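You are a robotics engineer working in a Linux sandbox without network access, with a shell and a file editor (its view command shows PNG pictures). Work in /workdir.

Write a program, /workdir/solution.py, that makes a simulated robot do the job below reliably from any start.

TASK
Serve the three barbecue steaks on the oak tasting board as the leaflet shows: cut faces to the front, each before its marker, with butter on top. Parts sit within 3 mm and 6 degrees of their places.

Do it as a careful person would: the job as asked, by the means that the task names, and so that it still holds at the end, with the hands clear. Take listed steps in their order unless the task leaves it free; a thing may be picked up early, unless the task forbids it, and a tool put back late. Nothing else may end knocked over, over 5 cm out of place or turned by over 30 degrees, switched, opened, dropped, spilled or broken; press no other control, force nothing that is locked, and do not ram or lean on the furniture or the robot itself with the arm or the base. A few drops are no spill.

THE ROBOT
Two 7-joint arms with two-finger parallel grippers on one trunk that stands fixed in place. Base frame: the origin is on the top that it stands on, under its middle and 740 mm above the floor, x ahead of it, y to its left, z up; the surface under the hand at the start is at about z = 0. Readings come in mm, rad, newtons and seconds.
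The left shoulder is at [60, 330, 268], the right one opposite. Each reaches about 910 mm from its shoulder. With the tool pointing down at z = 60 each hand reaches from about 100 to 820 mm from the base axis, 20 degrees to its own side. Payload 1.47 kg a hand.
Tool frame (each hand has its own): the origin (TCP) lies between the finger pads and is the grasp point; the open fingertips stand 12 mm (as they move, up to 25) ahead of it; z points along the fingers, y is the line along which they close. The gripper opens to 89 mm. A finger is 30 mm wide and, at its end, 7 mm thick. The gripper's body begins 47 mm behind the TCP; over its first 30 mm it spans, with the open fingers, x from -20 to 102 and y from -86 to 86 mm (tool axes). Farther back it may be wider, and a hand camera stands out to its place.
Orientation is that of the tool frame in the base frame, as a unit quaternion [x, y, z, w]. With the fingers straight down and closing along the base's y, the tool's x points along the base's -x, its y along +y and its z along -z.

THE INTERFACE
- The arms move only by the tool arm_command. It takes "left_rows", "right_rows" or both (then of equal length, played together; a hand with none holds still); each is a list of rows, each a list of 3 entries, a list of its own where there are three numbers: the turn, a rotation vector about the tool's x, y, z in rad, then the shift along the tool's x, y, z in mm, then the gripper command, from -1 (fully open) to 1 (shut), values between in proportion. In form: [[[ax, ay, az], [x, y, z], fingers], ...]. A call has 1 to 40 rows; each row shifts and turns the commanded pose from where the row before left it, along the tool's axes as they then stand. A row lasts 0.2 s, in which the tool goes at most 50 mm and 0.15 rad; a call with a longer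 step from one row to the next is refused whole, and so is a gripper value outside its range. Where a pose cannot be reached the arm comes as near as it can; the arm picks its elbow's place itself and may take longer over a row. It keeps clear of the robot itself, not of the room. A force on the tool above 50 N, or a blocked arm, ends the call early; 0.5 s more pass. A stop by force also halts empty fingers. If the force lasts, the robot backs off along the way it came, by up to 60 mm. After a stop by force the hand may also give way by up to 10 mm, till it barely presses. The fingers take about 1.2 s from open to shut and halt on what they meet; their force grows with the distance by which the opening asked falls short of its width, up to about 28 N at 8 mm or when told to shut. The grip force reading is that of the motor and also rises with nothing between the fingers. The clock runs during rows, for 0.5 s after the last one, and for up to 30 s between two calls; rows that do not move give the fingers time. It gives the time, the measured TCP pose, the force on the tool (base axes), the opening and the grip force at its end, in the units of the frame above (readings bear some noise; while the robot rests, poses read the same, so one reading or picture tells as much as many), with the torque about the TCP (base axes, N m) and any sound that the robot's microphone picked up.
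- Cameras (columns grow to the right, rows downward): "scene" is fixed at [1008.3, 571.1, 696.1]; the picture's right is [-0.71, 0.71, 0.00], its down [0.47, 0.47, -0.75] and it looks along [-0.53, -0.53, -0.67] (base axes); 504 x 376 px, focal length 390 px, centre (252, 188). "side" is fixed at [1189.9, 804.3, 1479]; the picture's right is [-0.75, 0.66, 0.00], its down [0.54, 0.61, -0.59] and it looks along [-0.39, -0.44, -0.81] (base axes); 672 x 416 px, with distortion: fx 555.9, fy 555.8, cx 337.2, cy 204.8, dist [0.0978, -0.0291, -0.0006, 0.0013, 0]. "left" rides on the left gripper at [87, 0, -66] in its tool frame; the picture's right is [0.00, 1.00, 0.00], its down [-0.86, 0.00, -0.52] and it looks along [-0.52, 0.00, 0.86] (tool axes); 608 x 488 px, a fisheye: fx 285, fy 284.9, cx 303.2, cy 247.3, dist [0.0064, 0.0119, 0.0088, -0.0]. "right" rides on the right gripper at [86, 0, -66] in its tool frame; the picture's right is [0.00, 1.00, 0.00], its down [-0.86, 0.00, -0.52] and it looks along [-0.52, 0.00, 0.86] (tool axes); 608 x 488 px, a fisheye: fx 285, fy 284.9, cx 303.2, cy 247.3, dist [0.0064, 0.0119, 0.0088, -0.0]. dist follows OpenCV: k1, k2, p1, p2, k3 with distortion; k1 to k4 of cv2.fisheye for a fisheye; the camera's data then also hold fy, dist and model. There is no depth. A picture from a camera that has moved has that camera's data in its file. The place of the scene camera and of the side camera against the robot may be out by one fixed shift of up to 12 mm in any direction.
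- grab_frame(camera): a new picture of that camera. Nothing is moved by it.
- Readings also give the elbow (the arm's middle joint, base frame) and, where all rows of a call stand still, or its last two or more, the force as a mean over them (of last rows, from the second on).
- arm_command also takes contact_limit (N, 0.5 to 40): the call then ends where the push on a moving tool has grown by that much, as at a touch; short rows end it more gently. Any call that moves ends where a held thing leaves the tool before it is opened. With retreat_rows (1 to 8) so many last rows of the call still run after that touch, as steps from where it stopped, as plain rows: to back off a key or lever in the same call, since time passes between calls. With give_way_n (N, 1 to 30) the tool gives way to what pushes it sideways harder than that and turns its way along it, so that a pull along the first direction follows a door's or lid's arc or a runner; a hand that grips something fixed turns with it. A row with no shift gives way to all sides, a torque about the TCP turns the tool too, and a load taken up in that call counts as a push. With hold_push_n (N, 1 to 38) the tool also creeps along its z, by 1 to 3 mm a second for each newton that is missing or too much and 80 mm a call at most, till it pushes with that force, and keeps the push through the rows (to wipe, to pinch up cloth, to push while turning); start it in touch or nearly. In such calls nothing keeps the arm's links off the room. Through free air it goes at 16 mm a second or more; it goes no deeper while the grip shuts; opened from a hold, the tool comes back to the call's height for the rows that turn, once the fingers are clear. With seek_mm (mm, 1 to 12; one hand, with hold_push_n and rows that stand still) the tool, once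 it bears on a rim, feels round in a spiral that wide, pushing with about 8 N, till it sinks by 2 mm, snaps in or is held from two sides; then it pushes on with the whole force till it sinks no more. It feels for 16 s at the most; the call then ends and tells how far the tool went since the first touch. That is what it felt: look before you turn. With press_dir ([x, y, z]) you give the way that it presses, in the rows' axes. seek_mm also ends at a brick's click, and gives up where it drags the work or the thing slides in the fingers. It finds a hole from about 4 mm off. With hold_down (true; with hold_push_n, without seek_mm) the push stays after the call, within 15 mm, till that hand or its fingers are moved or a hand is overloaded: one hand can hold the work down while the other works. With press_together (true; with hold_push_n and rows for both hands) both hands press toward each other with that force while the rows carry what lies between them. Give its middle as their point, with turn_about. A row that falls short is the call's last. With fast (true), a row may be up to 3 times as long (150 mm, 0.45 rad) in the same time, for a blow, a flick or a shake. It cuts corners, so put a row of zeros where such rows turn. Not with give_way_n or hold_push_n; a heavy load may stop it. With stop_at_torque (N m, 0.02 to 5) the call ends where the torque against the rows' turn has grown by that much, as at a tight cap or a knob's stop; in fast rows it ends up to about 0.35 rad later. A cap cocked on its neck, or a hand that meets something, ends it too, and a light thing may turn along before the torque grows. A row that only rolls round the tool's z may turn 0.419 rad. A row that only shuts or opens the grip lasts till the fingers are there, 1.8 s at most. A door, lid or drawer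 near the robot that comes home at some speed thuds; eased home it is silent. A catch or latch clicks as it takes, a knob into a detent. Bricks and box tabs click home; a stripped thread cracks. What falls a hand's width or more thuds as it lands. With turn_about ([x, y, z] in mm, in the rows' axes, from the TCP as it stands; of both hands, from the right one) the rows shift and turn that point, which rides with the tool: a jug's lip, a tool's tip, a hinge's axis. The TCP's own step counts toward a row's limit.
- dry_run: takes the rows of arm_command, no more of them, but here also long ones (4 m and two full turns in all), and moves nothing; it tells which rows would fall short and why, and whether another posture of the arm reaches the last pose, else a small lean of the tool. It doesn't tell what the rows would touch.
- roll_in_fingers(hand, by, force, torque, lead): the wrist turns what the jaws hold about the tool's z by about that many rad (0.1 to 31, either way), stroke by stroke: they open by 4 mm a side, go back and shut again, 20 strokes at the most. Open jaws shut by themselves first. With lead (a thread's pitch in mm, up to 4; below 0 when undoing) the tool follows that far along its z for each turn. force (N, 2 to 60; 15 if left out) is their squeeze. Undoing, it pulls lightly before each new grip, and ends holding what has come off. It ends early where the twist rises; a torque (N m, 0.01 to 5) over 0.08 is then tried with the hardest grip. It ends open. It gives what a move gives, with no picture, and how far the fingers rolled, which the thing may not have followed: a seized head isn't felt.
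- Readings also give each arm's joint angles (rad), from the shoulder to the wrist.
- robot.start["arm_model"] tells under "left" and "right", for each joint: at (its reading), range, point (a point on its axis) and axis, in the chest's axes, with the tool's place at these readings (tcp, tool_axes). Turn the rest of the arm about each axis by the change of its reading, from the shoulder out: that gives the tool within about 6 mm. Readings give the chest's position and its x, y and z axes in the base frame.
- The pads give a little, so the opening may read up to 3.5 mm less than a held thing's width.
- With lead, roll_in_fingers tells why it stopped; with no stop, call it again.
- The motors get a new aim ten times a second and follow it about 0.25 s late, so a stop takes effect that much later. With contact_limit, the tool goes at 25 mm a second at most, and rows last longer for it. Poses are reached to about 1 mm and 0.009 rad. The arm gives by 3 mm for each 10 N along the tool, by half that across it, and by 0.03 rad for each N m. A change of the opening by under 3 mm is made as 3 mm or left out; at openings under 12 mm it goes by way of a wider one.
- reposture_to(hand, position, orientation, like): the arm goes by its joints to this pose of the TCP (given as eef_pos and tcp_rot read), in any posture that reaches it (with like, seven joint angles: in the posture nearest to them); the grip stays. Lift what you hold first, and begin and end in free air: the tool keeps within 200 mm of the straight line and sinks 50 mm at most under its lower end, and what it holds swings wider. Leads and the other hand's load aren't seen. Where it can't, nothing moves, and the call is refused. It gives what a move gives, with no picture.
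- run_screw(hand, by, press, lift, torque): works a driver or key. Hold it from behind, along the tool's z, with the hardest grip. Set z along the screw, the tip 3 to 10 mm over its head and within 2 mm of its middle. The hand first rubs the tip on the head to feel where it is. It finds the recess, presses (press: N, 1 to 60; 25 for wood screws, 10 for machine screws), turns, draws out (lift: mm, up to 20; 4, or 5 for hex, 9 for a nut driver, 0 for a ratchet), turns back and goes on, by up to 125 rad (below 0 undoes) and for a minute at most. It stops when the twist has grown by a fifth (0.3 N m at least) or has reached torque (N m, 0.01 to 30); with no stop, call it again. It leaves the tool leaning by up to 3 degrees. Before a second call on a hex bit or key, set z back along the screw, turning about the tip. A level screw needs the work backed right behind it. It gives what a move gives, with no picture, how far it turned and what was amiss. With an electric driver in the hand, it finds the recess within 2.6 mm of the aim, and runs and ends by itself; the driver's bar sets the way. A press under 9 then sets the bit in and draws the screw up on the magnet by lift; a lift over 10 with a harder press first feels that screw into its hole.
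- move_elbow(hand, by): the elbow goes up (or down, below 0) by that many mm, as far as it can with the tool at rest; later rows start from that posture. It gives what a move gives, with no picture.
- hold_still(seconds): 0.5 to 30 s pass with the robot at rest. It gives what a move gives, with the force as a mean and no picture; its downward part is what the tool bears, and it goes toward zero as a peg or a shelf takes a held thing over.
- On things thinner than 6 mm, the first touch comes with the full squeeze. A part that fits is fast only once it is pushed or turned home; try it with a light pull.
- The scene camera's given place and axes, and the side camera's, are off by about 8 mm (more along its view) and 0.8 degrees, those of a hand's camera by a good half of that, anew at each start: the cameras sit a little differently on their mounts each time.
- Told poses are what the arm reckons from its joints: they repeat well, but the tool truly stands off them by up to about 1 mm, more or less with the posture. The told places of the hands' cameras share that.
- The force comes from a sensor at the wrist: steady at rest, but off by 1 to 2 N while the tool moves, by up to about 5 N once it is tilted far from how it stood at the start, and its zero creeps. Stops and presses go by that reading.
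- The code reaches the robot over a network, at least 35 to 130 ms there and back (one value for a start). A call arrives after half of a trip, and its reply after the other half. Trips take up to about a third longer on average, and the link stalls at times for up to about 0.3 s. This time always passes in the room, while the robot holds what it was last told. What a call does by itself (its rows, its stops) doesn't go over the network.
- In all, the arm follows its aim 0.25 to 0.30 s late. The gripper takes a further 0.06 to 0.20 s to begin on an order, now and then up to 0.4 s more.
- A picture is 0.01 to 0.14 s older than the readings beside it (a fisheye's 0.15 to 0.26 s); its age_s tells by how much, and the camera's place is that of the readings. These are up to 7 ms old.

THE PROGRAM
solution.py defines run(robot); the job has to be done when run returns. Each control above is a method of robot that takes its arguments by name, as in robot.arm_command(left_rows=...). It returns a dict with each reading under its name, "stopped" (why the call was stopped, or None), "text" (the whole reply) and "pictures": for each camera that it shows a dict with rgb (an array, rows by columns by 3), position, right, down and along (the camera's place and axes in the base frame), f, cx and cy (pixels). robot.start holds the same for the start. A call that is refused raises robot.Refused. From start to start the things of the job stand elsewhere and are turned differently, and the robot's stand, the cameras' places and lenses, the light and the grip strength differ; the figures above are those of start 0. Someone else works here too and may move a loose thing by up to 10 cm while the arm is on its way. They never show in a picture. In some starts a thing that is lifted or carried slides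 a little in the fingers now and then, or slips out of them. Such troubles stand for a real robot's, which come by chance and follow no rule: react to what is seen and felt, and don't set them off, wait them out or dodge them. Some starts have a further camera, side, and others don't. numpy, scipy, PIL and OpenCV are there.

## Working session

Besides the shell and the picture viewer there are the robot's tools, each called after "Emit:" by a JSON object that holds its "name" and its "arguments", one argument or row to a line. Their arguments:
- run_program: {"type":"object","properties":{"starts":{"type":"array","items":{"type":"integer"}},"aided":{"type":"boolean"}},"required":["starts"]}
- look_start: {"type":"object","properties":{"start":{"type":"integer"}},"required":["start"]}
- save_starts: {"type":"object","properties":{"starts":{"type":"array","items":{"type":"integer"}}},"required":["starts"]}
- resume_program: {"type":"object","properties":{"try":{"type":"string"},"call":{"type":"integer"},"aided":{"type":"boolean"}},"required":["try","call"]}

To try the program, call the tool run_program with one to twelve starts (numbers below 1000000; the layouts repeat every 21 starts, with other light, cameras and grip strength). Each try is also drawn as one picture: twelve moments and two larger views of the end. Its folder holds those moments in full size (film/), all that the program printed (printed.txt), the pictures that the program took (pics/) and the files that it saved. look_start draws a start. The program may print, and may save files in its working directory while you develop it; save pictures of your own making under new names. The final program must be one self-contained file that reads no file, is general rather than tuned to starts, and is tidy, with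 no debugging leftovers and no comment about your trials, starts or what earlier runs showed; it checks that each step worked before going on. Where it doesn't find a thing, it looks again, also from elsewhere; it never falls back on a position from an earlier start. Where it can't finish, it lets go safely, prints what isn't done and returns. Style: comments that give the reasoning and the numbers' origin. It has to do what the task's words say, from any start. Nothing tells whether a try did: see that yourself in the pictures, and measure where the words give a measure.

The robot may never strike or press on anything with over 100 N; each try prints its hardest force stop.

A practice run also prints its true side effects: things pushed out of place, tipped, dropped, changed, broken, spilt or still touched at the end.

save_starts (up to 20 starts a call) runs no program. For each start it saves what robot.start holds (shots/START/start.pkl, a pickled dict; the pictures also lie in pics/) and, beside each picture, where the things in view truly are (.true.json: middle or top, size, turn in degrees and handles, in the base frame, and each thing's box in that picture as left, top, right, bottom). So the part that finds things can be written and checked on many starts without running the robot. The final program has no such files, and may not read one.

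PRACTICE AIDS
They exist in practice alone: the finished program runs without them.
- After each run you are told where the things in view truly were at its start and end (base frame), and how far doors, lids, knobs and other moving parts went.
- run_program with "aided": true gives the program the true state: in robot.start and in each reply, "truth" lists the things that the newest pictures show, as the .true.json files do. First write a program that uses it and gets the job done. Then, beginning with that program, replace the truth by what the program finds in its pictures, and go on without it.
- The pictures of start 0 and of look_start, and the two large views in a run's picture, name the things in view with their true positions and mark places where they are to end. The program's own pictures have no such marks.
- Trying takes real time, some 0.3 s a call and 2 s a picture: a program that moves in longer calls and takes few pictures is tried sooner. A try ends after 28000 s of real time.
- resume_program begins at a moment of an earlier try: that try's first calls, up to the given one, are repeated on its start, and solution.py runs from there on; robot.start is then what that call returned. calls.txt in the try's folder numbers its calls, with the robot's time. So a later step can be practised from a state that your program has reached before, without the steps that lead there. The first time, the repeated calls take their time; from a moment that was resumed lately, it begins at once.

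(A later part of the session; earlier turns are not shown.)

```bash
cd /workdir && cat src/e_search.py && cat lg.py && ls runs | tail -15
```

```text
# ---------------------------------------------------------------- finding things

class Kind(Shape):
    """A sort of thing: its shape, the ways it may lie, and how many turns about its axis leave it the same."""

    def __init__(self, name, solids, attitudes=(), fold=1, rims=()):
        super().__init__(solids, rims)
        self.name, self.fold = name, fold
        self.attitudes = [np.eye(4)] + [about(axis, angle) for axis, angle in attitudes]

    def tumbles(self):
        """Attitudes 45 degrees apart, for a part that has fallen and may lean anyhow."""
        rolls = range(0, 360 // self.fold, 45) if self.fold else [0]
        leaning = [about(X, tilt) @ about(Z, roll) for tilt in (45, 90, 135) for roll in rolls]
        return leaning + [np.eye(4), about(X, 180)]

    def equivalents(self, pose):
        """The poses that look the same as this one."""
        count = self.fold or 24
        return np.array([pose @ about(Z, 360 * k / count) for k in range(count)])

    def off(self, pose, goal):
        """How far, in mm at its middle and in degrees, a thing of this kind is from a goal."""
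        distance = norm(moved(pose, self.middle) - moved(goal, self.middle))
        if self.fold == ROUND:
            return distance, lean(inv(goal) @ pose)
        return distance, min(gap(pose, same)[1] for same in self.equivalents(goal))


ROUND = 0  # as a fold: the same at every turn
BOARD = Kind("board", board(), rims=RIMS)
LEAFLET = Kind("leaflet", leaflet())
TRAYS = [Kind("pine tray", pine_tray()), Kind("white tray", white_tray())]
DISH = Kind("dish", dish(), [(X, 90)], 2)
STEAKS = [Kind(f"{name} steak", steak(name), [(Y, 40), (Y, -40), (Y, 90), (Y, -90), (X, 180)])
          for name in ("rare", "medium", "well")]
BUTTER = Kind("butter", butter(), [(X, 40), (X, 90)], ROUND)
MARKERS = [Kind(f"{name} marker", marker(colour), [(X, 90)], 2)
           for name, colour in (("rare", "red"), ("medium", "pink"), ("well", "brown"))]
DIPS = [Kind(f"{name} dip", dip(cup, filling), [(X, 20), (X, 90)], ROUND) for name, cup, filling in
        (("barbecue", "green", "barbecue"), ("chili", "white", "chili"), ("horseradish", "orange", "cream"))]
BOTTLE = Kind("bottle", bottle(), [(X, 90), (Y, 90)], 2)
MILL = Kind("mill", mill(), [(X, 91.5)], ROUND)
BRUSH = Kind("brush", brush(), [(X, 87.5)], ROUND)
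# Things of one shape are looked for together and then told apart by their colours.
FAMILIES = [[BOARD], [LEAFLET], TRAYS[:1], TRAYS[1:], [DISH], STEAKS, [BUTTER], [BOTTLE], [MILL], [BRUSH], DIPS,
            MARKERS]
LARGE, TALL = [BOARD, LEAFLET, *TRAYS], [BOTTLE, MILL, BRUSH]
EVERYWHERE = (180, -660), (760, 660)  # the table's top in front of the robot, as far as the hands reach
RANDOM = np.random.default_rng(0)


def ground(places, things):
    """The height of the topmost known surface at each place."""
    sky = np.array([500, 0, 1e6])
    points = np.c_[places[:, :2], np.zeros(len(places))]
    return norm(points - sky, axis=1) - first_hits(sky, points, things)[0]


def best_views(views, place, count):
    """The nearest views that show a place clear of the fingers."""
    def shows(view):
        return view.inside(view.project(place)) and first_hits(view.eye[:3, 3], place[None], [view.hand])[1][0] < 0

    return sorted(filter(shows, views), key=lambda view: norm(view.eye[:3, 3] - place))[:count]


def plan(views, points, colours):
    """How far the views agree that each point shows one of these colours, as log odds against the background."""
    total, count = np.zeros((2, len(points)))
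    for view in views:
        cells = view.cell(view.project(points))
        seen = norm(points - view.eye[:3, 3], axis=1) < np.minimum(view.depth[cells] + 8, 650)
        total += seen * np.clip(LIKELY[np.c_[colours], view.codes[cells]].max(0) - view.background[cells], -3, 3)
        count += seen
    return (total - 2) / (count + 1)


def wide_area(views, colour, low, high, border):
    """The largest area of a colour, as a list with one slab; empty if it is no larger than a part."""
    grid = np.mgrid[0:900:6, -900:900:6, 0:1][..., 0].transpose(1, 2, 0) + max(high / 2, 0) * Z
    odds = plan(views, grid.reshape(-1, 3), [COLOUR[colour]]).reshape(grid.shape[:2])
    areas, _ = label(binary_opening(odds > 0.5, np.ones((3, 3))))
    sizes = np.bincount(areas[areas > 0], minlength=1)
    if sizes.max() * 6 ** 2 < 90 ** 2:
        return []
    outline = cv2.convexHull(np.float32(grid[maximum_filter(areas == sizes.argmax(), 1 + border // 3), :2]))
    return [slab(colour, cv2.approxPolyDP(outline, 5, True)[:, 0], low, high)]


def seeds(kind, views, known, region):
    """Places at which the views agree on a patch of the kind's colours, the clearest first."""
    (low, high), step = region, 12 if kind in LARGE else 4
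    grid = np.mgrid[low[0]:high[0]:step, low[1]:high[1]:step].transpose(1, 2, 0)
    places = grid.reshape(-1, 2)
    floor, found = ground(places, known), []
    size = np.sort(kind.high - kind.low)[1] / step
    # One level is just over what lies there, the other near the top of a thing that stands in a holder.
    for level in (np.maximum(floor, 0) + 6, np.clip(floor, 0, 12) + 0.8 * kind.high[2]):
        points = np.c_[places, level]
        odds = np.where(floor > -1, plan(views, points, np.unique(kind.colours)), -1).reshape(grid.shape[:2])
        patch = gaussian_filter(np.maximum(odds, -0.5), size / 6)
        patch -= 0.5 * np.maximum(gaussian_filter(odds, size), 0)  # wide areas of the colour are something else
        peaks = np.flatnonzero((patch == maximum_filter(patch, ceil(size))) & (patch > -0.3))
        found += [(patch.flat[i], points[i]) for i in peaks]
    chosen = []
    for _, place in sorted(found, key=lambda item: -item[0]):
        if all(norm(place[:2] - other[:2]) > size * step / 2 for other in chosen):
            chosen.append(place)
    return chosen


def turns(vectors):
    poses = np.tile(np.eye(4), (len(vectors), 1, 1))
    poses[:, :3, :3] = Rotation.from_rotvec(vectors).as_matrix()
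    return poses


def settle(kind, attitude, wobble, seed, views, known):
    """The pose near a seed that best explains the colours: random tries, drawn ever closer round the best."""
    corners, count = moved(attitude, kind.corners - kind.middle), 200
    spread = np.ptp(corners[:, :2], axis=0).max() / 4
    # The leaflet stands at the back, to be read from the front.
    yaws = RANDOM.normal(pi / 2, 0.2, (count, 1)) if kind is LEAFLET else RANDOM.uniform(-pi, pi, (count, 1))
    poses = turns(yaws * Z) @ attitude
    poses[:, :2, 3] = seed[:2] + RANDOM.normal(0, spread * 0.7, (count, 2))
    loose = kind not in LARGE
    floor = np.maximum(ground(poses[:, :3, 3], known), 0) * loose
    floor[::2] = np.minimum(floor[::2], 10)  # it may stand in a holder or pocket, not on it
    poses[:, 2, 3] = floor - corners[:, 2].min()
    for scale in (1, 0.6, 0.35, 0.2, 0):
        merit = paint(kind, poses @ shift(*-kind.middle), views)[0]
        best = np.argsort(-merit)[:8]
        if not scale:
            return poses[best[0]] @ shift(*-kind.middle), merit[best[0]]
        poses = np.tile(poses[best], (12, 1, 1))
        jitter = RANDOM.normal(0, scale, (len(poses), 6)) * (np.arange(len(poses)) >= 8)[:, None]
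        poses[:, :3, :3] = turns(jitter[:, 3:] * [wobble * loose, wobble * loose, 0.3])[:, :3, :3] @ poses[:, :3, :3]
        poses[:, :3, 3] += jitter[:, :3] * [spread / 2, spread / 2, 3 * loose]


def spun(kind, pose, angle):
    """A pose turned about the thing's own axis."""
    return pose @ shift(*kind.middle) @ about(Z, angle) @ shift(*-kind.middle)


def odds(thing, views):
    """Mean log odds, over the pixels that a thing should cover, that it is there."""
    merit, area = paint(thing.shape, thing.pose[None], views)
    return merit[0] / (area[0] + 100)


def candidates(kind, count, views, known, region, fallen):
    """Fitted guesses for a kind, each with a mark for how well edges and colours agree, and its views."""
    large = kind in LARGE
    slack = (30, 30, 0.3, 0.1, 0.1, 8) if large else (5, 5, 4, 15, 15, 10)
    for seed in seeds(kind, views, known, region)[:count + 3]:
        near = best_views(views, seed, 5)
        starts = [(attitude, 0.04) for attitude in kind.attitudes[:1] + kind.attitudes]
        starts += [(attitude, 0.25) for attitude in kind.tumbles() if fallen and not large]
        tries = sorted((settle(kind, *start, seed, near, known) for start in starts), key=lambda item: -item[1])
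        poses = [pose for pose, merit in tries[:7 if fallen else 3] if merit > 0.6 * tries[0][1] or large]
        if fallen and not large:  # a shadow or a dark pocket beside it may have drawn the colours' guess aside
            poses += [shift(*step) @ pose for pose in poses[:1] for step in circle(24, 0)[::4]]
        if kind is LEAFLET:  # the white arms beside it make its colour a poor guide along its width
            poses = [pose @ shift(x) for pose in poses for x in (-80, 0, 80)]
        for pose in poses:
            rough = Thing(kind.name, kind, pose)
            fit(rough, near, known, slack, (32, 22, 14, 9, 6) if large else (7,))
            for angle in (0, 180) if kind.fold == 1 else (0,):
                thing = Thing(kind.name, kind, spun(kind, rough.pose, angle))
                share = fit(thing, near, known, slack, (5, 3, 2))
                # A tray's holder is small, so a tie goes to the usual way round, with the holder at the back.
                mark = share + 0.2 * odds(thing, near) + 0.03 * thing.pose[1, 0] * (kind in TRAYS)
                foot = moved(thing.pose, kind.corners)[:, 2].min()
                rests = ground(thing.centre[None], known) > -1 and (large or foot > -6)
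                # A right guess has about half of its edges or more, a wrong one only some by chance. The board is
                # first looked for with cameras whose errors are not yet known, so its edges fit badly.
                if rests and mark > 0.55 and share > (0.1 if kind is BOARD else 0.35 if large else 0.25):
                    yield mark, thing, near


def overlap(a, b):
    """Whether two guesses claim the same room."""
    return any(np.mean(q.outside(moved(p.pose, p.shape.skin)) < 1) > 0.25 for p, q in ((a, b), (b, a)))


def search(kinds, views, known, region=EVERYWHERE, fallen=False):
    """Looks for one thing of each kind in the list; gives those that it finds."""
    found = []
    for family in FAMILIES:
        wanted = [kind for kind in kinds if kind in family]
        if not wanted:
            continue
        for view in views:
            view.expect(known + found)
        guesses = [guess for kind in dict.fromkeys(wanted)
                   for guess in candidates(kind, len(wanted), views, known + found, region, fallen)]
        best = []
        for _, thing, near in sorted(guesses, key=lambda guess: -guess[0]):
            if len(best) < len(wanted) and not any(overlap(thing, other) for other, _ in best):
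                best.append((thing, near))
        namings = [[Thing(kind.name, kind, thing.pose) for kind, (thing, _) in zip(order, best)]
                   for order in itertools.permutations(wanted, len(best))]
        found += max(namings, key=lambda things: sum(odds(thing, near) for thing, (_, near) in zip(things, best)))
    return found


def refit(thing, views, things, seats=(), reaches=(8, 5, 3, 2)):
    """Fits a part anew and gives the share of its edges that were found.

    A free fit is unsure of height and tilt, so the part is taken to rest flat on a level top, or in one of the
    seats (each a pose, and whether a pocket holds it there), wherever that explains the views about as well.
    """
    others, before = [other for other in things if other is not thing], thing.pose
    kind, share = thing.shape, fit(thing, views, others, (3, 3, 2, 6, 6, 4), reaches)
    up = max((same[:3, :3] @ attitude[2, :3] for same in kind.equivalents(thing.pose) for attitude in kind.attitudes),
             key=lambda direction: direction[2])
    flat = shift(*thing.centre) @ turn(swing(up, Z)) @ shift(*-thing.centre) @ thing.pose
    corners = moved(flat, (kind.corners - kind.middle) * 1.05 + kind.middle)
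    foot = moved(flat, kind.corners)[:, 2].min()
    levels = ground(np.vstack([thing.centre, corners[corners[:, 2] < foot + 2]]), others)

    def resting(pose, pocket):
        guess = Thing(kind.name, kind, pose)
        if pocket:
            return fit(guess, views, others, (0.5, 0.5, 0.5, 1, 1, 0.6), (2.5, 2)), guess.pose
        return fit(guess, views, others, (3, 3, 0.05, 0.01, 0.01, 4), reaches[1:]), guess.pose

    rests = [(0.75 * share, thing.pose)]
    if up[2] > cos(radians(12)) and levels.max() - 1 < levels[0] < 12 and abs(foot - levels[0]) < 6:
        rests.append(resting(shift(z=levels[0] - foot) @ flat, False))
    for seat, pocket in seats:
        if np.all(np.less(kind.off(thing.pose, seat), (7, 12))):
            rests.append(resting(seat if pocket else shift(z=seat[2, 3] - flat[2, 3]) @ flat, pocket))
        elif kind.off(before, seat)[0] < 3:
            rests.append(resting(seat if pocket else before, pocket))
    agreed, thing.pose = max(rests, key=lambda rest: rest[0])
    return max(agreed, share)


def flecked(thing, height, views):
    """Whether the butter's face at this height shows dark flecks; None if no view has it clear and near."""
    face = moved(thing.pose, np.vstack([circle(diameter, height) for diameter in np.arange(1, 18, 1.5)]))
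    normal, darkest = unit(face.mean(0) - thing.centre), []
    for view in best_views(views, face.mean(0), 4):
        eye = view.eye[:3, 3]
        clear = np.all(first_hits(eye, face, [view.hand, thing])[1] == 1)
        if clear and normal @ unit(eye - thing.centre) > 0.45 and norm(eye - thing.centre) < 230:
            # Shadows shade the face smoothly; only the flecks are darker than their near surroundings.
            red = view.rgb[..., 0]
            around = cv2.morphologyEx(red, cv2.MORPH_CLOSE, np.ones((5, 5), np.uint8))
            column, row = np.round(view.project(face)).astype(int).T
            darkest.append(np.percentile(red[row, column] / np.maximum(around[row, column], 1), 2))
    log("flecks", height=height, darkest=darkest)
    return min(darkest) < 0.9 if darkest else None


def turn_flecks_up(thing, views):
    """The butter looks the same either way up but for its flecks; turns its pose over if they say so."""
    if flecked(thing, 12, views) is not True and (flecked(thing, 0, views) or flecked(thing, 12, views) is False):
        thing.turn_over()
"""lg.py RUN tags [name-regex] [from-to]: compact log view"""
import sys,glob,re
d=glob.glob(f'/workdir/runs/{sys.argv[1]}')[0]; tags=sys.argv[2].split(','); pat=sys.argv[3] if len(sys.argv)>3 else ''; a,b=map(int,sys.argv[4].split('-')) if len(sys.argv)>4 else (0,1e9)
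for l in open(d+'/log.txt'):
    w=l.split()
    if a<=int(w[0])<=b and (tags==['all'] or w[2] in tags or w[1] in tags) and re.search(pat,l):
        l=re.sub(r'-?0\.0\b','0',l.strip()); l=re.sub(r'held=\(.*?\) ','',l); l=re.sub(r' \d+s ',' ',l,count=1); l=re.sub(r'\[(#\d+), .*?(#\d+)\]',r'\1-\2',l)
        print(l[:260])
032_start320
032_start325
032_start331
033_start340
033_start341
033_start342
033_start343
033_start344
033_start345
033_start346
033_start347
033_start348
033_start349
034_start347
035_start347
```

```bash
cd /workdir && cat devtail.py && cat src/c_vision.py
```

```text
# ---- dev only
import pickle as _pk, time as _tm, traceback as _tb
_DEV = dict(n=0, cook=None, robot=None, t0=_tm.time(), calls=0, sim=0, truth=[])
def _fmt(v):
    if isinstance(v, Thing): return v.name + ('@' + _fmt(v.pose) if v.pose is not None else '')
    if isinstance(v, np.ndarray) and v.shape == (4, 4): return '(' + _fmt(v[:3, 3]) + _fmt(np.degrees(turn_of(v))) + ')'
    if isinstance(v, np.ndarray): return '[' + ' '.join(f'{x:.1f}' for x in v.ravel()) + ']'
    if isinstance(v, View): return f'#{v.number}'
    if isinstance(v, (list, tuple)): return '[' + ', '.join(map(_fmt, v)) + ']'
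    if isinstance(v, (float, np.floating)): return f'{v:.2f}'
    return str(v)
def _state():
    c = _DEV['cook']
    return dict(things=[(t.name, t.pose, t.shape.corners if t.name in ('table', 'cloth') else None) for t in c.things], mounts={a.side: a.mount for a in c.arms})
def _plain(v):
    return (v.name, v.pose) if isinstance(v, Thing) else v.number if isinstance(v, View) else [_plain(x) for x in v] if isinstance(v, (list, tuple)) else v
def log(tag, **kw):
    with open('log.txt', 'a') as f: print(f"{_DEV['calls']} {_DEV['sim']:.0f}s {tag}", *[f'{k}={_fmt(v)}' for k, v in kw.items()], file=f)
    with open('events.pkl', 'ab') as f:
        _pk.dump(dict(tag=tag, call=_DEV['calls'], state=_state(), truth=_DEV['truth'], **{k: _plain(v) for k, v in kw.items()}), f)
class _Rec:
    def __init__(s, r): s.r = r; s.start = r.start; s.Refused = r.Refused
    def __getattr__(s, name):
        def call(**kw):
            rep = getattr(s.r, name)(**kw); _DEV['calls'] += 1; _DEV['sim'] = rep.get('time_s', _DEV['sim']); _DEV['truth'] = rep.get('truth', _DEV['truth'])
            _DEV['last'] = rep
            with open('calls.pkl', 'ab') as f: _pk.dump((name, kw, {k: v for k, v in rep.items() if k != 'pictures'}), f)
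            if rep.get('stopped') and 'contact_limit' not in kw or 'sound' in rep.get('text', '').lower():
                with open('log.txt', 'a') as f: print(_DEV['calls'], 'REPLY', rep.get('stopped'), [l for l in rep['text'].splitlines() if 'sound' in l.lower()], file=f)
            return rep
        return call
_init = View.__init__
def _vinit(s, picture, arm):
    _init(s, picture, arm); s.number = _DEV['n']; _DEV['n'] += 1
    p = {k: v for k, v in picture.items() if k != 'rgb'}
    with open('views.pkl', 'ab') as f: _pk.dump(dict(p, png=cv2.imencode('.png', s.rgb)[1], tool=arm.pose, side=arm.side, opening=arm.opening, call=_DEV['calls'], state=_state(), truth=_DEV['truth']), f)
View.__init__ = _vinit
_cinit = Cook.__init__
def _ci(s, robot): _DEV['cook'] = s; _cinit(s, robot)
Cook.__init__ = _ci
_run = run
def run(robot):
    _pk.dump({k: v for k, v in robot.start.items() if k != 'pictures'}, open('start.pkl', 'wb'))
    try: _run(_Rec(robot))
    except Exception: print('\n'.join(l[:140] for l in _tb.format_exc().splitlines() if '^^' not in l and '~~' not in l)[-900:])
    print(f"real {_tm.time() - _DEV['t0']:.0f}s cpu {_tm.process_time():.0f}s sim {_DEV['sim']:.0f}s calls {_DEV['calls']} pics {_DEV['n']}")
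import os as _os, json as _js
if _os.path.exists('/workdir/drop.json'):
    _J = _js.load(open('/workdir/drop.json')); _todo = list(_J['drop']); _rng = np.random.default_rng(int(_tm.time() * 1000) % 99999)
    _lp = leaflet_places
    def _serve(s, place, _old=Cook.serve):
        if any(w in place.kind.name.split() for w in _J['only']): _old(s, place)
    def _served(s, place, _old=Cook.served):
        return _old(s, place) if any(w in place.kind.name.split() for w in _J['only']) else True
    if _J["only"]: Cook.served = _served
    def _travel(s, up, across, down, _old=Arm.travel):
        if s.load and s.load.name in _todo and len(across) > 4:
            _todo.remove(s.load.name); s.fly(up + across[:int(len(across) * _rng.uniform(*_J['at']))]); w = s.asked
            if _J.get('tilt'):
                c = shift(*s.load.centre); ax = s.load.pose[:3, 1] if 'steak' in s.load.name else unit(_rng.normal(size=3) * [1, 1, 0]); a = _rng.uniform(*_J['tilt'])
                g = max((shift(z=_J['lift']) @ c @ about(ax, k * a) @ inv(c) @ s.aim for k in (1, -1)), key=lambda g: s.reaches(g) * 1000 + (g @ MOUNT)[2, 3]); s.glide(shift(z=_J['lift']) @ s.aim, 30); s.glide(g, 30)
            s.grip(min(89, s.opening + (40 if _J.get('tilt') else 14))); s.rise(20); s.grip(w); log('inject', thing=s.load); raise Trouble('injected drop')
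        _old(s, up, across, down)
    Arm.travel = _travel
    _sl = list(_J.get('slide', []))
    def _pick(s, route, _old=Cook.pick):
        if route.thing.name in _sl and (lean(route.thing.pose) > 60 or route.thing.fallen):
            _sl.remove(route.thing.name); s.slide_out(route.thing); raise Trouble('injected slide')
        _old(s, route)
    Cook.pick = _pick
    if _J.get('late'):
        def _complete(s, places, _old=Cook.complete):
            if len(places) < 18:
                for k in (5, 8): s.places[k].pose = shift(0, -4, 0) @ s.places[k].pose
            _old(s, places)
            if len(places) == 18:
                for k in (5, 8): s.places[k].pose = shift(0, 4, 0) @ s.places[k].pose
                log('late'); _old(s, places)
        Cook.complete = _complete


# ---------------------------------------------------------------- pictures

COARSE = 3  # pictures are searched at a third of their resolution


class View:
    """A picture from a hand's fisheye camera, with the tool's pose at that moment."""

    def __init__(self, picture, arm):
        self.rgb = np.asarray(picture["rgb"], np.uint8)
        self.size = np.array(self.rgb.shape[1::-1])
        self.focal = np.array([picture["f"], picture.get("fy", picture["f"])])
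        self.centre = np.array([picture["cx"], picture["cy"]])
        self.dist = picture["dist"]
        self.arm, self.tool, self.loaded = arm, arm.pose, bool(arm.load)
        self.hand = Thing("hand", hand_shape(round(arm.opening), seen=True), arm.pose)
        self.coarse = cv2.blur(self.rgb, (COARSE, COARSE))[1::COARSE, 1::COARSE]

    @property
    def eye(self):
        return self.tool @ self.arm.mount

    def bend(self, angle):
        square, (k1, k2, k3, k4) = angle * angle, self.dist
        return 1 + square * (k1 + square * (k2 + square * (k3 + square * k4)))

    def pixels(self, local):
        off_axis = np.hypot(local[..., 0], local[..., 1]) + 1e-9
        angle = np.arctan2(off_axis, local[..., 2])
        return local[..., :2] * (angle * self.bend(angle) / off_axis)[..., None] * self.focal + self.centre

    def project(self, points):
        return self.pixels(moved(inv(self.eye), points))

    def inside(self, pixels):
        """Which pixels lie within the lens's circle and above the gripper's body, which fills the lowest rows."""
        framed = ((pixels > 5) & (pixels < self.size - [6, 68])).all(-1)
        return framed & (norm(pixels - self.centre, axis=-1) < 1.05 * self.focal[0])

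    def cell(self, pixels):
        """The index of the coarse cell for each pixel."""
        column, row = np.moveaxis((np.clip(pixels, 0, self.size - 3) + 0.5).astype(int) // COARSE, -1, 0)
        return row * self.coarse.shape[1] + column

    def balance(self, things):
        """Finds the picture's colour cast as the commonest misfit of the large surfaces."""
        points = np.mgrid[150:710:12, -700:700:12, 0:1].reshape(3, -1).T
        points = points[self.inside(self.project(points))]
        _, _, colours = first_hits(self.eye[:3, 3], points, [self.hand] + things)
        large = np.isin(colours, [COLOUR[name] for name in ("table", "oak", "pine", "tray")])
        misfit = tone(self.coarse.reshape(-1, 3)[self.cell(self.project(points[large]))]) - TYPICAL[colours[large]]
        scaled = misfit / [0.3, 0.04, 0.04]
        near = np.exp(-0.5 * cdist(scaled[::8], scaled, "sqeuclidean"))
        # The table is grey and everything else here is warmer, so bluer misfits get the benefit of doubt.
        best = (near.sum(1) * np.exp(3 * (misfit[::8, 2] - misfit[::8, 1]))).argmax()
        self.cast = near[best] @ misfit / near[best].sum()
        self.codes = self.encode(self.coarse).ravel()

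    def encode(self, rgb):
        """Cells of balanced tone. Red is the first channel to overflow, which must not turn white into cyan."""
        tones = tone(rgb) - self.cast
        full = rgb[..., 0] > 248
        tones[full] = np.clip(tones[full], [-9, 0, -9], [9, 9, 0])
        return tone_cell(tones)

    def expect(self, things):
        """Sets, for each coarse cell, how far off the known things are and how well they explain it."""
        pixels = np.stack(np.meshgrid(*[np.arange(1, n, COARSE) for n in self.size]), -1).reshape(-1, 2)
        bent = norm((pixels - self.centre) / self.focal, axis=1) + 1e-9
        angle = bent / self.bend(bent / self.bend(bent))
        local = np.c_[(pixels - self.centre) / self.focal * (np.sin(angle) / bent)[:, None], np.cos(angle)]
        self.depth, _, colours = first_hits(self.eye[:3, 3], moved(self.eye, local), [self.hand] + things)
        # The leaflet shows pictures of the very things that are looked for, and the cloth has their red.
        self.depth[~self.inside(pixels) | np.isin(colours, [COLOUR["paper"], COLOUR["cloth"]])] = 0
        self.background = np.logaddexp(LIKELY[colours, self.codes], LIKELY[COLOUR["unknown"], self.codes] - 1)


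def first_hits(eye, points, things):
    """For the ray through each point: how far it goes, and the thing (by index) and colour that it meets."""
    rays = unit(points - eye)
    nearest, who, colour = np.full(len(rays), np.inf), np.full(len(rays), -1), np.full(len(rays), COLOUR["floor"])

    def passing(centre, radius, among):
        along = rays[among] @ (centre - eye)
        return among[(norm(centre - eye) ** 2 - along ** 2 < radius ** 2) & (along > -radius)]

    for index, thing in enumerate(things):
        near = passing(thing.centre, thing.shape.radius, np.arange(len(rays)))
        for solid in thing.shape.solids if len(near) else ():
            close = passing(moved(thing.pose, solid.middle), solid.radius, near)
            if len(close):
                distance = solid.entry((eye - thing.pose[:3, 3]) @ thing.pose[:3, :3], rays[close] @ thing.pose[:3, :3])
                first = distance < nearest[close]
                nearest[close[first]], who[close[first]], colour[close[first]] = distance[first], index, solid.colour
    return nearest, who, colour


def paint(shape, poses, views):
    """For each pose: how much better than the background the shape explains its pixels, and their number."""
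    merit, area = np.zeros((2, len(poses)))
    for view in views:
        local = inv(view.eye) @ poses
        turns = local[:, :3, :3].transpose(0, 2, 1)
        points = shape.skin @ turns + local[:, None, :3, 3]
        facing = -np.sum(points * (shape.normals @ turns), axis=2)
        pose, point = np.nonzero(facing > 0)
        distance, cells = norm(points[pose, point], axis=1), view.cell(view.pixels(points[pose, point]))
        visible = distance < view.depth[cells] + 8
        size = facing[pose, point] / distance ** 3 * visible * (shape.spacing * view.focal[0]) ** 2
        odds = np.clip(LIKELY[shape.colours[point], view.codes[cells]] - view.background[cells], -3, 3)
        merit += np.bincount(pose, size * odds, len(poses))
        area += np.bincount(pose, size, len(poses))
    return merit, area


class Edges:
    """Points about 3 pixels apart on the edges that a thing should show in a view."""

    def __init__(self, thing, view, others):
        self.view, eye, shape = view, view.eye[:3, 3], thing.shape
        local_eye = moved(inv(thing.pose), eye)
        if shape.rims:
            # Of a board, only the edges of its top face: those at its foot are blurred by shadows.
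            loops = [oblong(*np.ptp(shape.corners, axis=0)[:2], BOARD_TOP)] + [rim[::-1] for rim in shape.rims]
            lines = np.vstack([np.stack([loop, np.roll(loop, -1, 0)], 1) for loop in loops])
            pieces = [(lines, np.cross(lines[:, 1] - lines[:, 0], Z), True)]
        else:
            pieces = [(*solid.creases(local_eye, thing.pose[2, :3]), True) for solid in shape.bulk]
            for solid in shape.bulk:
                lines = solid.outline(local_eye)
                pieces.append((lines, lines[:, 0] - solid.middle, False))
        lines, outward = (np.vstack([piece[k] for piece in pieces]) for k in (0, 1))
        crease = np.repeat([piece[2] for piece in pieces], [len(piece[0]) for piece in pieces])
        across = np.cross(lines[:, 1] - lines[:, 0], lines[:, 0] - local_eye)
        lengths = norm(across, axis=1) / norm(lines.mean(1) - local_eye, axis=1) ** 2 * view.focal[0]
        ends = np.cumsum(np.r_[0, lengths])
        stations = np.arange(1.5, ends[-1], max(3, ends[-1] / 500))
        line = np.searchsorted(ends, stations) - 1
        share = ((stations - ends[line]) / lengths[line])[:, None]
        points = moved(thing.pose, lines[line, 0] * (1 - share) + lines[line, 1] * share)
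        normals = unit(across * np.sign((across * outward).sum(1))[:, None])[line] @ thing.pose[:3, :3].T
        pixels = view.project(points)
        steps = view.project(points + normals) - pixels
        scale = norm(steps, axis=1)  # pixels for each mm
        scene = [thing, view.hand] + [other for other in others if other is not thing]
        margin = normals * (1.5 / scale)[:, None]
        depth, who, colour = first_hits(eye, np.vstack([points - margin, points + margin]), scene)
        (owner, behind), (inner, outer) = np.split(who, 2), np.split(colour, 2)
        foremost = np.minimum(*np.split(depth, 2)) > norm(points - eye, axis=1) - 6 - 8 / scale
        keep = view.inside(pixels) & (owner == 0) & (behind != 1) & foremost & ((inner != outer) | crease[line])
        self.points, self.normals, self.pixels, self.scale = points[keep], normals[keep], pixels[keep], scale[keep]
        self.directions, self.inner, self.outer = unit(steps[keep]), inner[keep], outer[keep]
        self.hidden = np.sum(view.inside(pixels) & (owner > 1))
        self.shaded = view.loaded and not shape.rims

    def search(self, reach):
        """Looks across each edge for the picture's own; sets where it is (mm outward) and how clear."""
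        offsets = np.arange(-reach - 4, reach + 4.1, 0.5)
        along = self.directions[:, None, ::-1] * [1, -1]
        line = self.pixels[:, None] + offsets[:, None] * self.directions[:, None]
        profile = np.mean([cv2.remap(self.view.rgb, np.float32(line + side * along), None, cv2.INTER_CUBIC)
                           for side in (-1, 0, 1)], axis=0)
        slope = gaussian_filter1d(profile, 1.2, axis=1, order=1) * 2
        # A wall is darker than the top beside it, unless that is in the hand's shadow; any other edge has the
        # thing's colour on its inner side.
        crease = (self.inner == self.outer)[:, None]
        strength = np.where(crease & (not self.shaded), -slope.sum(2) / 1.73, norm(slope, axis=2))
        codes = self.view.encode(profile)
        own = np.tanh((LIKELY[self.inner[:, None], codes] - LIKELY[self.outer[:, None], codes]) / 3)
        own = gaussian_filter1d(own, 1.5, axis=1)
        fitting = np.where(crease, 1, np.clip(0.4 + np.roll(own, 5, 1) - np.roll(own, -5, 1), 0.05, 1))
        peak = (strength >= np.roll(strength, 1, 1)) & (strength > np.roll(strength, -1, 1)) & (abs(offsets) <= reach)
        merit = peak * np.sqrt(np.maximum(strength, 0)) * fitting * np.exp(-0.5 * (offsets / reach) ** 2)
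        best, rows = merit[:, 1:-1].argmax(1) + 1, np.arange(len(merit))
        a, b, c = (strength[rows, best + k] for k in (-1, 0, 1))
        self.found = (offsets[best] + 0.25 * np.clip((a - c) / np.minimum(a - 2 * b + c, -1e-6), -2, 2)) / self.scale
        self.weight = np.clip((b * peak[rows, best] - 3) / 10, 0, 1) * fitting[rows, best]


def fit(thing, views, others, slack, reaches=(6, 4, 2.5, 2), frame=None):
    """Moves a thing till its edges lie on those in the views; gives the share of them that do.

    slack is how far its pose may be out, along (mm) and about (degrees) the axes of frame.
    """
    frame = shift(*thing.centre) if frame is None else frame
    start, change = thing.pose, np.zeros(6)
    stiffness = np.diag(1 / np.r_[slack[:3], np.radians(slack[3:])] ** 2)
    share = 0
    for reach in reaches:
        edges = [Edges(thing, view, others) for view in views]
        hidden, edges = sum(e.hidden for e in edges), [e for e in edges if len(e.points)]
        if not edges:
            return 0
        for e in edges:
            e.search(reach)
        points, normals, scale, found, weight = (np.concatenate([getattr(e, name) for e in edges])
                                                 for name in ("points", "normals", "scale", "found", "weight"))
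        normals = normals @ frame[:3, :3]
        arms = moved(inv(frame), points) - change[:3]
        slopes = np.c_[normals, np.cross(arms, normals)] * scale[:, None]
        step = np.zeros(6)
        for width in (reach, reach / 2, reach / 4, reach / 4):
            miss = found * scale - slopes @ step
            trust = weight / (1 + (miss / width) ** 2)
            step = np.linalg.solve(slopes.T * trust @ slopes + stiffness,
                                   slopes.T * trust @ (found * scale) - stiffness @ change)
        change = np.r_[change[:3] + step[:3], turn_of(turn(step[3:]) @ turn(change[3:]))]
        thing.pose = frame @ shift(*change[:3]) @ turn(change[3:]) @ inv(frame) @ start
        share = np.sum(weight * np.exp(-miss ** 2)) / (len(miss) + hidden / 3 + 10)  # a glimpse proves little
    return share


def calibrate(arm, views, board, others):
    """Finds how a hand's camera sits from views of the board at several turns of the wrist."""
    seen = []
    for view in views:
        # Till now the camera's own error shifts the board by 10 mm and more, and it may be taken the wrong way round.
        for angle, x, y in itertools.product((0, 180), (0, -15, 15), (0, -15, 15)):
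            guess = Thing(board.name, board.shape, shift(x, y) @ board.pose @ about(Z, angle))
            if fit(guess, [view], others, (8, 8, 6, 1, 1, 1), (12, 9, 6, 4, 3, 2, 2)) > 0.65:
                seen.append((view.tool, inv(view.eye) @ guess.pose))
                board.pose = board.pose @ about(Z, angle)
                break
    if len(seen) < 3:
        return False

    def misses(x):
        mount, pose = MOUNT @ shift(*x[:3]) @ turn(x[3:6]), board.pose @ shift(*x[6:9]) @ turn(x[9:])
        errors = [inv(pose) @ tool @ mount @ relative for tool, relative in seen]
        # The joints place the tool within 0.4 mm; the board lies flat on the top, which is at z = 0.
        return np.concatenate([np.r_[e[:3, 3] / [0.4, 0.4, 0.4], turn_of(e) / 0.004] for e in errors]
                              + [[pose[2, 3] / 0.5], pose[2, :2] / 0.004, x[:3] / 10, x[3:6] / 0.02])

    result = least_squares(misses, np.zeros(12), x_scale="jac")
    x = result.x
    arm.mount = MOUNT @ shift(*x[:3]) @ turn(x[3:6])
    board.pose = board.pose @ shift(*x[6:9]) @ turn(x[9:])
    return abs(result.fun).max() < 6
```

```bash
cd /workdir && export OMP_NUM_THREADS=1 OPENBLAS_NUM_THREADS=1 && python lg.py 035_start347 find | cut -c1-600; grep find runs/035_start347/log.txt | cut -c1-1500 | head -3; cat devlib.py | head -80; cat near.py
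```

```text
62 find found=[leaflet@([299.9 -48.7 3.6][-0.5 0 89.5]), pine tray@([547.5 -323.3 0.1][0 0 87.4]), white tray@([529.9 320 0.4][0.1 0.1 90.1]), dish@([484.2 -126.6 15.6][0 -0.1 85.4]), dish@([499.9 -207.4 8.8][0 0 87.9]), dish@([491.7 -47.1 15.4][-0.8 -0.1 85.2
124 find found=[] lost=[well marker] views=#16-#31
425 find found=[] lost=[well marker] views=#78-#93
507 find found=[well marker@([536.8 -8.6 21.4][68.8 -72.1 -74.5])] lost=[] views=#98-#113
62 341s find found=[leaflet@([299.9 -48.7 3.6][-0.5 -0.0 89.5]), pine tray@([547.5 -323.3 0.1][-0.0 0.0 87.4]), white tray@([529.9 320.0 0.4][0.1 0.1 90.1]), dish@([484.2 -126.6 15.6][-0.0 -0.1 85.4]), dish@([499.9 -207.4 8.8][0.0 -0.0 87.9]), dish@([491.7 -47.1 15.4][-0.8 -0.1 85.2]), medium steak@([549.9 399.9 9.2][0.0 -0.0 90.1]), well steak@([550.0 240.3 9.2][-0.0 -0.0 90.1]), rare steak@([568.7 313.1 9.2][-0.0 0.0 95.1]), butter@([468.4 415.0 9.3][-0.0 -0.0 -114.5]), butter@([684.9 240.6 6.5][5.2 27.7 16.2]), butter@([480.7 281.2 9.3][-0.0 -0.0 -58.1]), bottle@([339.0 219.5 0.0][-0.0 0.0 95.6]), mill@([351.0 401.0 0.0][0.0 0.0 -141.4]), brush@([424.8 398.6 8.7][-0.3 -0.3 -93.6]), horseradish dip@([650.8 -435.3 9.0][0.0 0.0 77.3]), chili dip@([646.5 -247.6 8.8][0.0 -0.0 -162.6]), barbecue dip@([642.1 -327.5 8.9][0.0 0.0 100.4]), medium marker@([428.7 -398.7 11.0][-0.5 0.6 88.0]), rare marker@([435.8 -238.7 11.7][-0.7 0.2 -92.5])] lost=[well marker] views=[#0, #1, #2, #3, #4, #5, #6, #7, #8, #9, #10, #11, #12, #13, #14, #15]
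124 460s find found=[] lost=[well marker] views=[#16, #17, #18, #19, #20, #21, #22, #23, #24, #25, #26, #27, #28, #29, #30, #31]
425 1017s find found=[] lost=[well marker] views=[#78, #79, #80, #81, #82, #83, #84, #85, #86, #87, #88, #89, #90, #91, #92, #93]
import numpy as np, cv2, pickle, json, glob
from scipy.spatial.transform import Rotation as Rot
def rays(p, uv):
    uv=np.atleast_2d(np.asarray(uv,float))
    K=np.array([[p['f'],0,p['cx']],[0,p.get('fy',p['f']),p['cy']],[0,0,1]])
    if p.get('model')=='fisheye':
        x=(uv-K[:2,2])/[K[0,0],K[1,1]]; td=np.linalg.norm(x,axis=1); t=td.copy(); k=p['dist']
        for _ in range(12): t=td/(1+k[0]*t**2+k[1]*t**4+k[2]*t**6+k[3]*t**8)
        d=np.c_[x*(np.sin(t)/np.maximum(td,1e-9))[:,None],np.cos(t)]
    else:
        x=cv2.undistortPoints(uv[:,None],K,np.array(p.get('dist',np.zeros(5)),float))[:,0]
        d=np.c_[x,np.ones(len(x))]; d/=np.linalg.norm(d,axis=1)[:,None]
    return d@np.array([p['right'],p['down'],p['along']])
def onz(p,uv,z):
    d=rays(p,uv); c=np.array(p['position']); return c+d*((z-c[2])/d[:,2])[:,None]
def proj(p,X):
    X=np.asarray(X,float); c=(X-p['position'])@np.array([p['right'],p['down'],p['along']]).T
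    if p.get('model')=='fisheye':
        r=np.hypot(c[...,0],c[...,1]); t=np.arctan2(r,c[...,2]); k=p['dist']
        s=t*(1+k[0]*t**2+k[1]*t**4+k[2]*t**6+k[3]*t**8)/np.maximum(r,1e-9)
        x,y=c[...,0]*s,c[...,1]*s
    else:
        x,y=c[...,0]/c[...,2],c[...,1]/c[...,2]
        if 'dist' in p:
            k=p['dist']; r2=x*x+y*y; s=1+k[0]*r2+k[1]*r2**2+k[4]*r2**3
            x,y=x*s+2*k[2]*x*y+k[3]*(r2+2*x*x),y*s+k[2]*(r2+2*y*y)+2*k[3]*x*y
    return np.stack([p['f']*x+p['cx'],p.get('fy',p['f'])*y+p['cy']],-1)
def ortho(p,o,ex,ey,w,h,res):
    u,v=np.meshgrid((np.arange(int(w/res))+.5)*res-w/2,(np.arange(int(h/res))+.5)*res-h/2)
    X=np.array(o)+u[...,None]*np.array(ex)+v[...,None]*np.array(ey)
    m=proj(p,X).astype(np.float32)
    return cv2.remap(p['rgb'],m[...,0],m[...,1],cv2.INTER_CUBIC)
def start(s): return pickle.load(open(f'shots/{s}/start.pkl','rb'))
def truth(s):
    d={}
    for f in glob.glob(f'shots/{s}/pics/*.true.json'):
        for t in json.load(open(f))['things']: d[(t['name'],tuple(t['centre']))]=t
    return list(d.values())
def save(n,rgb): cv2.imwrite(n,np.ascontiguousarray(rgb[...,::-1]) if rgb.ndim==3 else rgb)
def shots(run):
    return [pickle.load(open(f,'rb')) for f in sorted(glob.glob(f'runs/{run}*/shot*.pkl'))]
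def grid(ims,cols):
    h=max(i.shape[0] for i in ims); w=max(i.shape[1] for i in ims)
    ims=[np.pad(i if i.ndim==3 else np.dstack([i]*3),((0,h-i.shape[0]),(0,w-i.shape[1]),(0,0))) for i in ims]
    while len(ims)%cols: ims.append(ims[0]*0)
    return np.vstack([np.hstack(ims[i:i+cols]) for i in range(0,len(ims),cols)])
def up(i,k): return cv2.resize(i,None,fx=k,fy=k,interpolation=cv2.INTER_CUBIC)
def tcp(p,h=None):
    M=np.eye(4);h=h or p['cam'];M[:3,:3]=Rot.from_quat(p['state'][h+'_tcp_rot']).as_matrix();M[:3,3]=p['state'][h+'_eef_pos'];return M
def cal0(S):
    m=pickle.load(open('v/mount0.pkl','rb'))
    for p in S:
        if p['cam'] in m:
            M=m[p['cam']][0]@tcp(p)@m[p['cam']][1];p['position']=M[:3,3];p['right'],p['down'],p['along']=M[:3,:3].T
    return S
def tri(ps,uvs):
    A=np.zeros((3,3));b=np.zeros(3)
    for p,uv in zip(ps,uvs):
        d=rays(p,uv)[0];P=np.eye(3)-np.outer(d,d);A+=P;b+=P@p['position']
    return np.linalg.solve(A,b)
def ruled(im,w,h,res,step=10,x0=0,y0=0):
    im=im.copy()
    for x in range(-1000,1000,step):
        u=int(round((x-x0+w/2)/res-.5)); cv2.line(im,(u,0),(u,24 if x%(5*step)==0 else 10),(0,0,255))
    for y in range(-1000,1000,step):
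        v=int(round((y-y0+h/2)/res-.5)); cv2.line(im,(0,v),(24 if y%(5*step)==0 else 10,v),(0,0,255))
    return im
"""near.py RUN from to step out [cam]: contact sheet of a run's own pictures"""
import sys,glob,cv2,numpy as np
d='/workdir/runs/'+sys.argv[1]; fs={int(f.split('/')[-1].split('_')[0]):f for f in glob.glob(d+'/pics/*.png')}
ns=[sorted(fs)[k] for k in eval(sys.argv[2]) if k<len(fs)]; out=[]
for n in ns:
    if n in fs:
        im=cv2.imread(fs[n])[:400,54:554]; im=cv2.resize(im,(300,240),interpolation=cv2.INTER_AREA); cv2.putText(im,str(n)+fs[n].split('_')[-1][0],(4,18),0,.6,(0,255,255),2); out.append(im)
while len(out)%5: out.append(out[0]*0)
cv2.imwrite(f'/workdir/v/{sys.argv[3]}.png',np.vstack([np.hstack(out[i:i+5]) for i in range(0,len(out),5)]))
```

```bash
cd /workdir && export OMP_NUM_THREADS=1 OPENBLAS_NUM_THREADS=1 && cat fin.py | head -70; cat rd.py | head -60; python near.py 035_start347 "range(0,20)" s035
```

```text
"""views from the pictures of a run that kept no log"""
from rd import *
import json,types
from PIL import Image
class Fin:
    def __init__(s,run,b):
        s.d='/workdir/runs/'+run; s.fs={int(f.split('/')[-1].split('_')[0]):f for f in glob.glob(s.d+'/pics/*.json') if not f.split('/')[-1].startswith('000')}; s.ns=sorted(s.fs)
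        s.arms={h:types.SimpleNamespace(pose=None,load=None,opening=89,mount=MOUNT,side=h) for h in('left','right')}
        s.table=slab('table',oblong(1400,1400,0),-30,0); s.board=Thing('board',BOARD,shift(b[0],b[1],0)@about(Z,b[2]))
        for h,a in s.arms.items():
            V=[s.view(n,[s.table,s.board]) for n in s.ns[8:16] if h in s.fs[n]]; ok=calibrate(a,V,s.board,[s.table]); assert ok
    def view(s,n,T,opening=89):
        f=s.fs[n]; j=json.load(open(f)); j['rgb']=np.array(Image.open(f[:-4]+'png').convert('RGB')); e=shift(*j['position']); e[:3,:3]=Rotation.from_matrix(np.array([j['right'],j['down'],j['along']]).T).as_matrix()
        a=s.arms['left' if 'left' in f else 'right']; a.pose=e@inv(MOUNT); a.opening=opening; v=View(j,a); v.balance(T); v.n=n; return v
    def heights(s): return {n:json.load(open(s.fs[n]))['position'] for n in s.ns}
    def scout(s,count):
        c=Cook.__new__(Cook); c.places=leaflet_places(); c.board=s.board; c.lost=[]; c.arms=list(s.arms.values())
        c.things=[s.table,s.board]+[Thing(p.kind.name,p.kind,s.board.pose@p.pose) for k,p in enumerate(c.places) if k in count]
        for t in c.things: t.checked=CLOSELY
        return c
import pickle,numpy as np,glob
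np.set_printoptions(precision=2,suppress=True,linewidth=220)
def many(p):
    o=[]
    with open(p,'rb') as f:
        while True:
            try:o.append(pickle.load(f))
            except EOFError: return o
exec(open('/workdir/dv.py').read())
class Rob:
    def __init__(s,start): s.start=start
class Run:
    def __init__(s,d):
        s.d=d=glob.glob(f'/workdir/runs/{d}*')[0]; s.start=pickle.load(open(d+'/start.pkl','rb')); s.C=many(d+'/calls.pkl'); s.P=many(d+'/views.pkl'); s.E=many(d+'/events.pkl')
        s.arms={h:Arm(Rob(s.start),h) for h in('left','right')}
        for h in s.arms: s.arms[h].mount=s.E[-1]['state']['mounts'][h]
    def things(s,state): return [Thing(n,KINDS[n] if c is None else Shape([Solid(n,c)]),p) for n,p,c in state['things']]
    def view(s,i,bal=True):
        p=dict(s.P[i]); p['rgb']=cv2.imdecode(p['png'],1); a=s.arms[p['side']]; a.pose=p['tool']; a.opening=p['opening']; v=View(p,a); v.T=s.things(p['state']); v.call=p['call']
        if bal: v.balance(v.T)
        return v
TN={'dish':'cast iron dish','well steak':'well done steak','butter':'herb butter round','well marker':'well done marker','barbecue dip':'barbecue sauce dip','chili dip':'chili flakes dip'}
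def true_of(truth,name,centre):
    c=[x for x in truth if x['name']==TN.get(name,name)]
    return min(c,key=lambda x:norm(centre-x['centre'])) if c else None
log=lambda *a,**k: None
```

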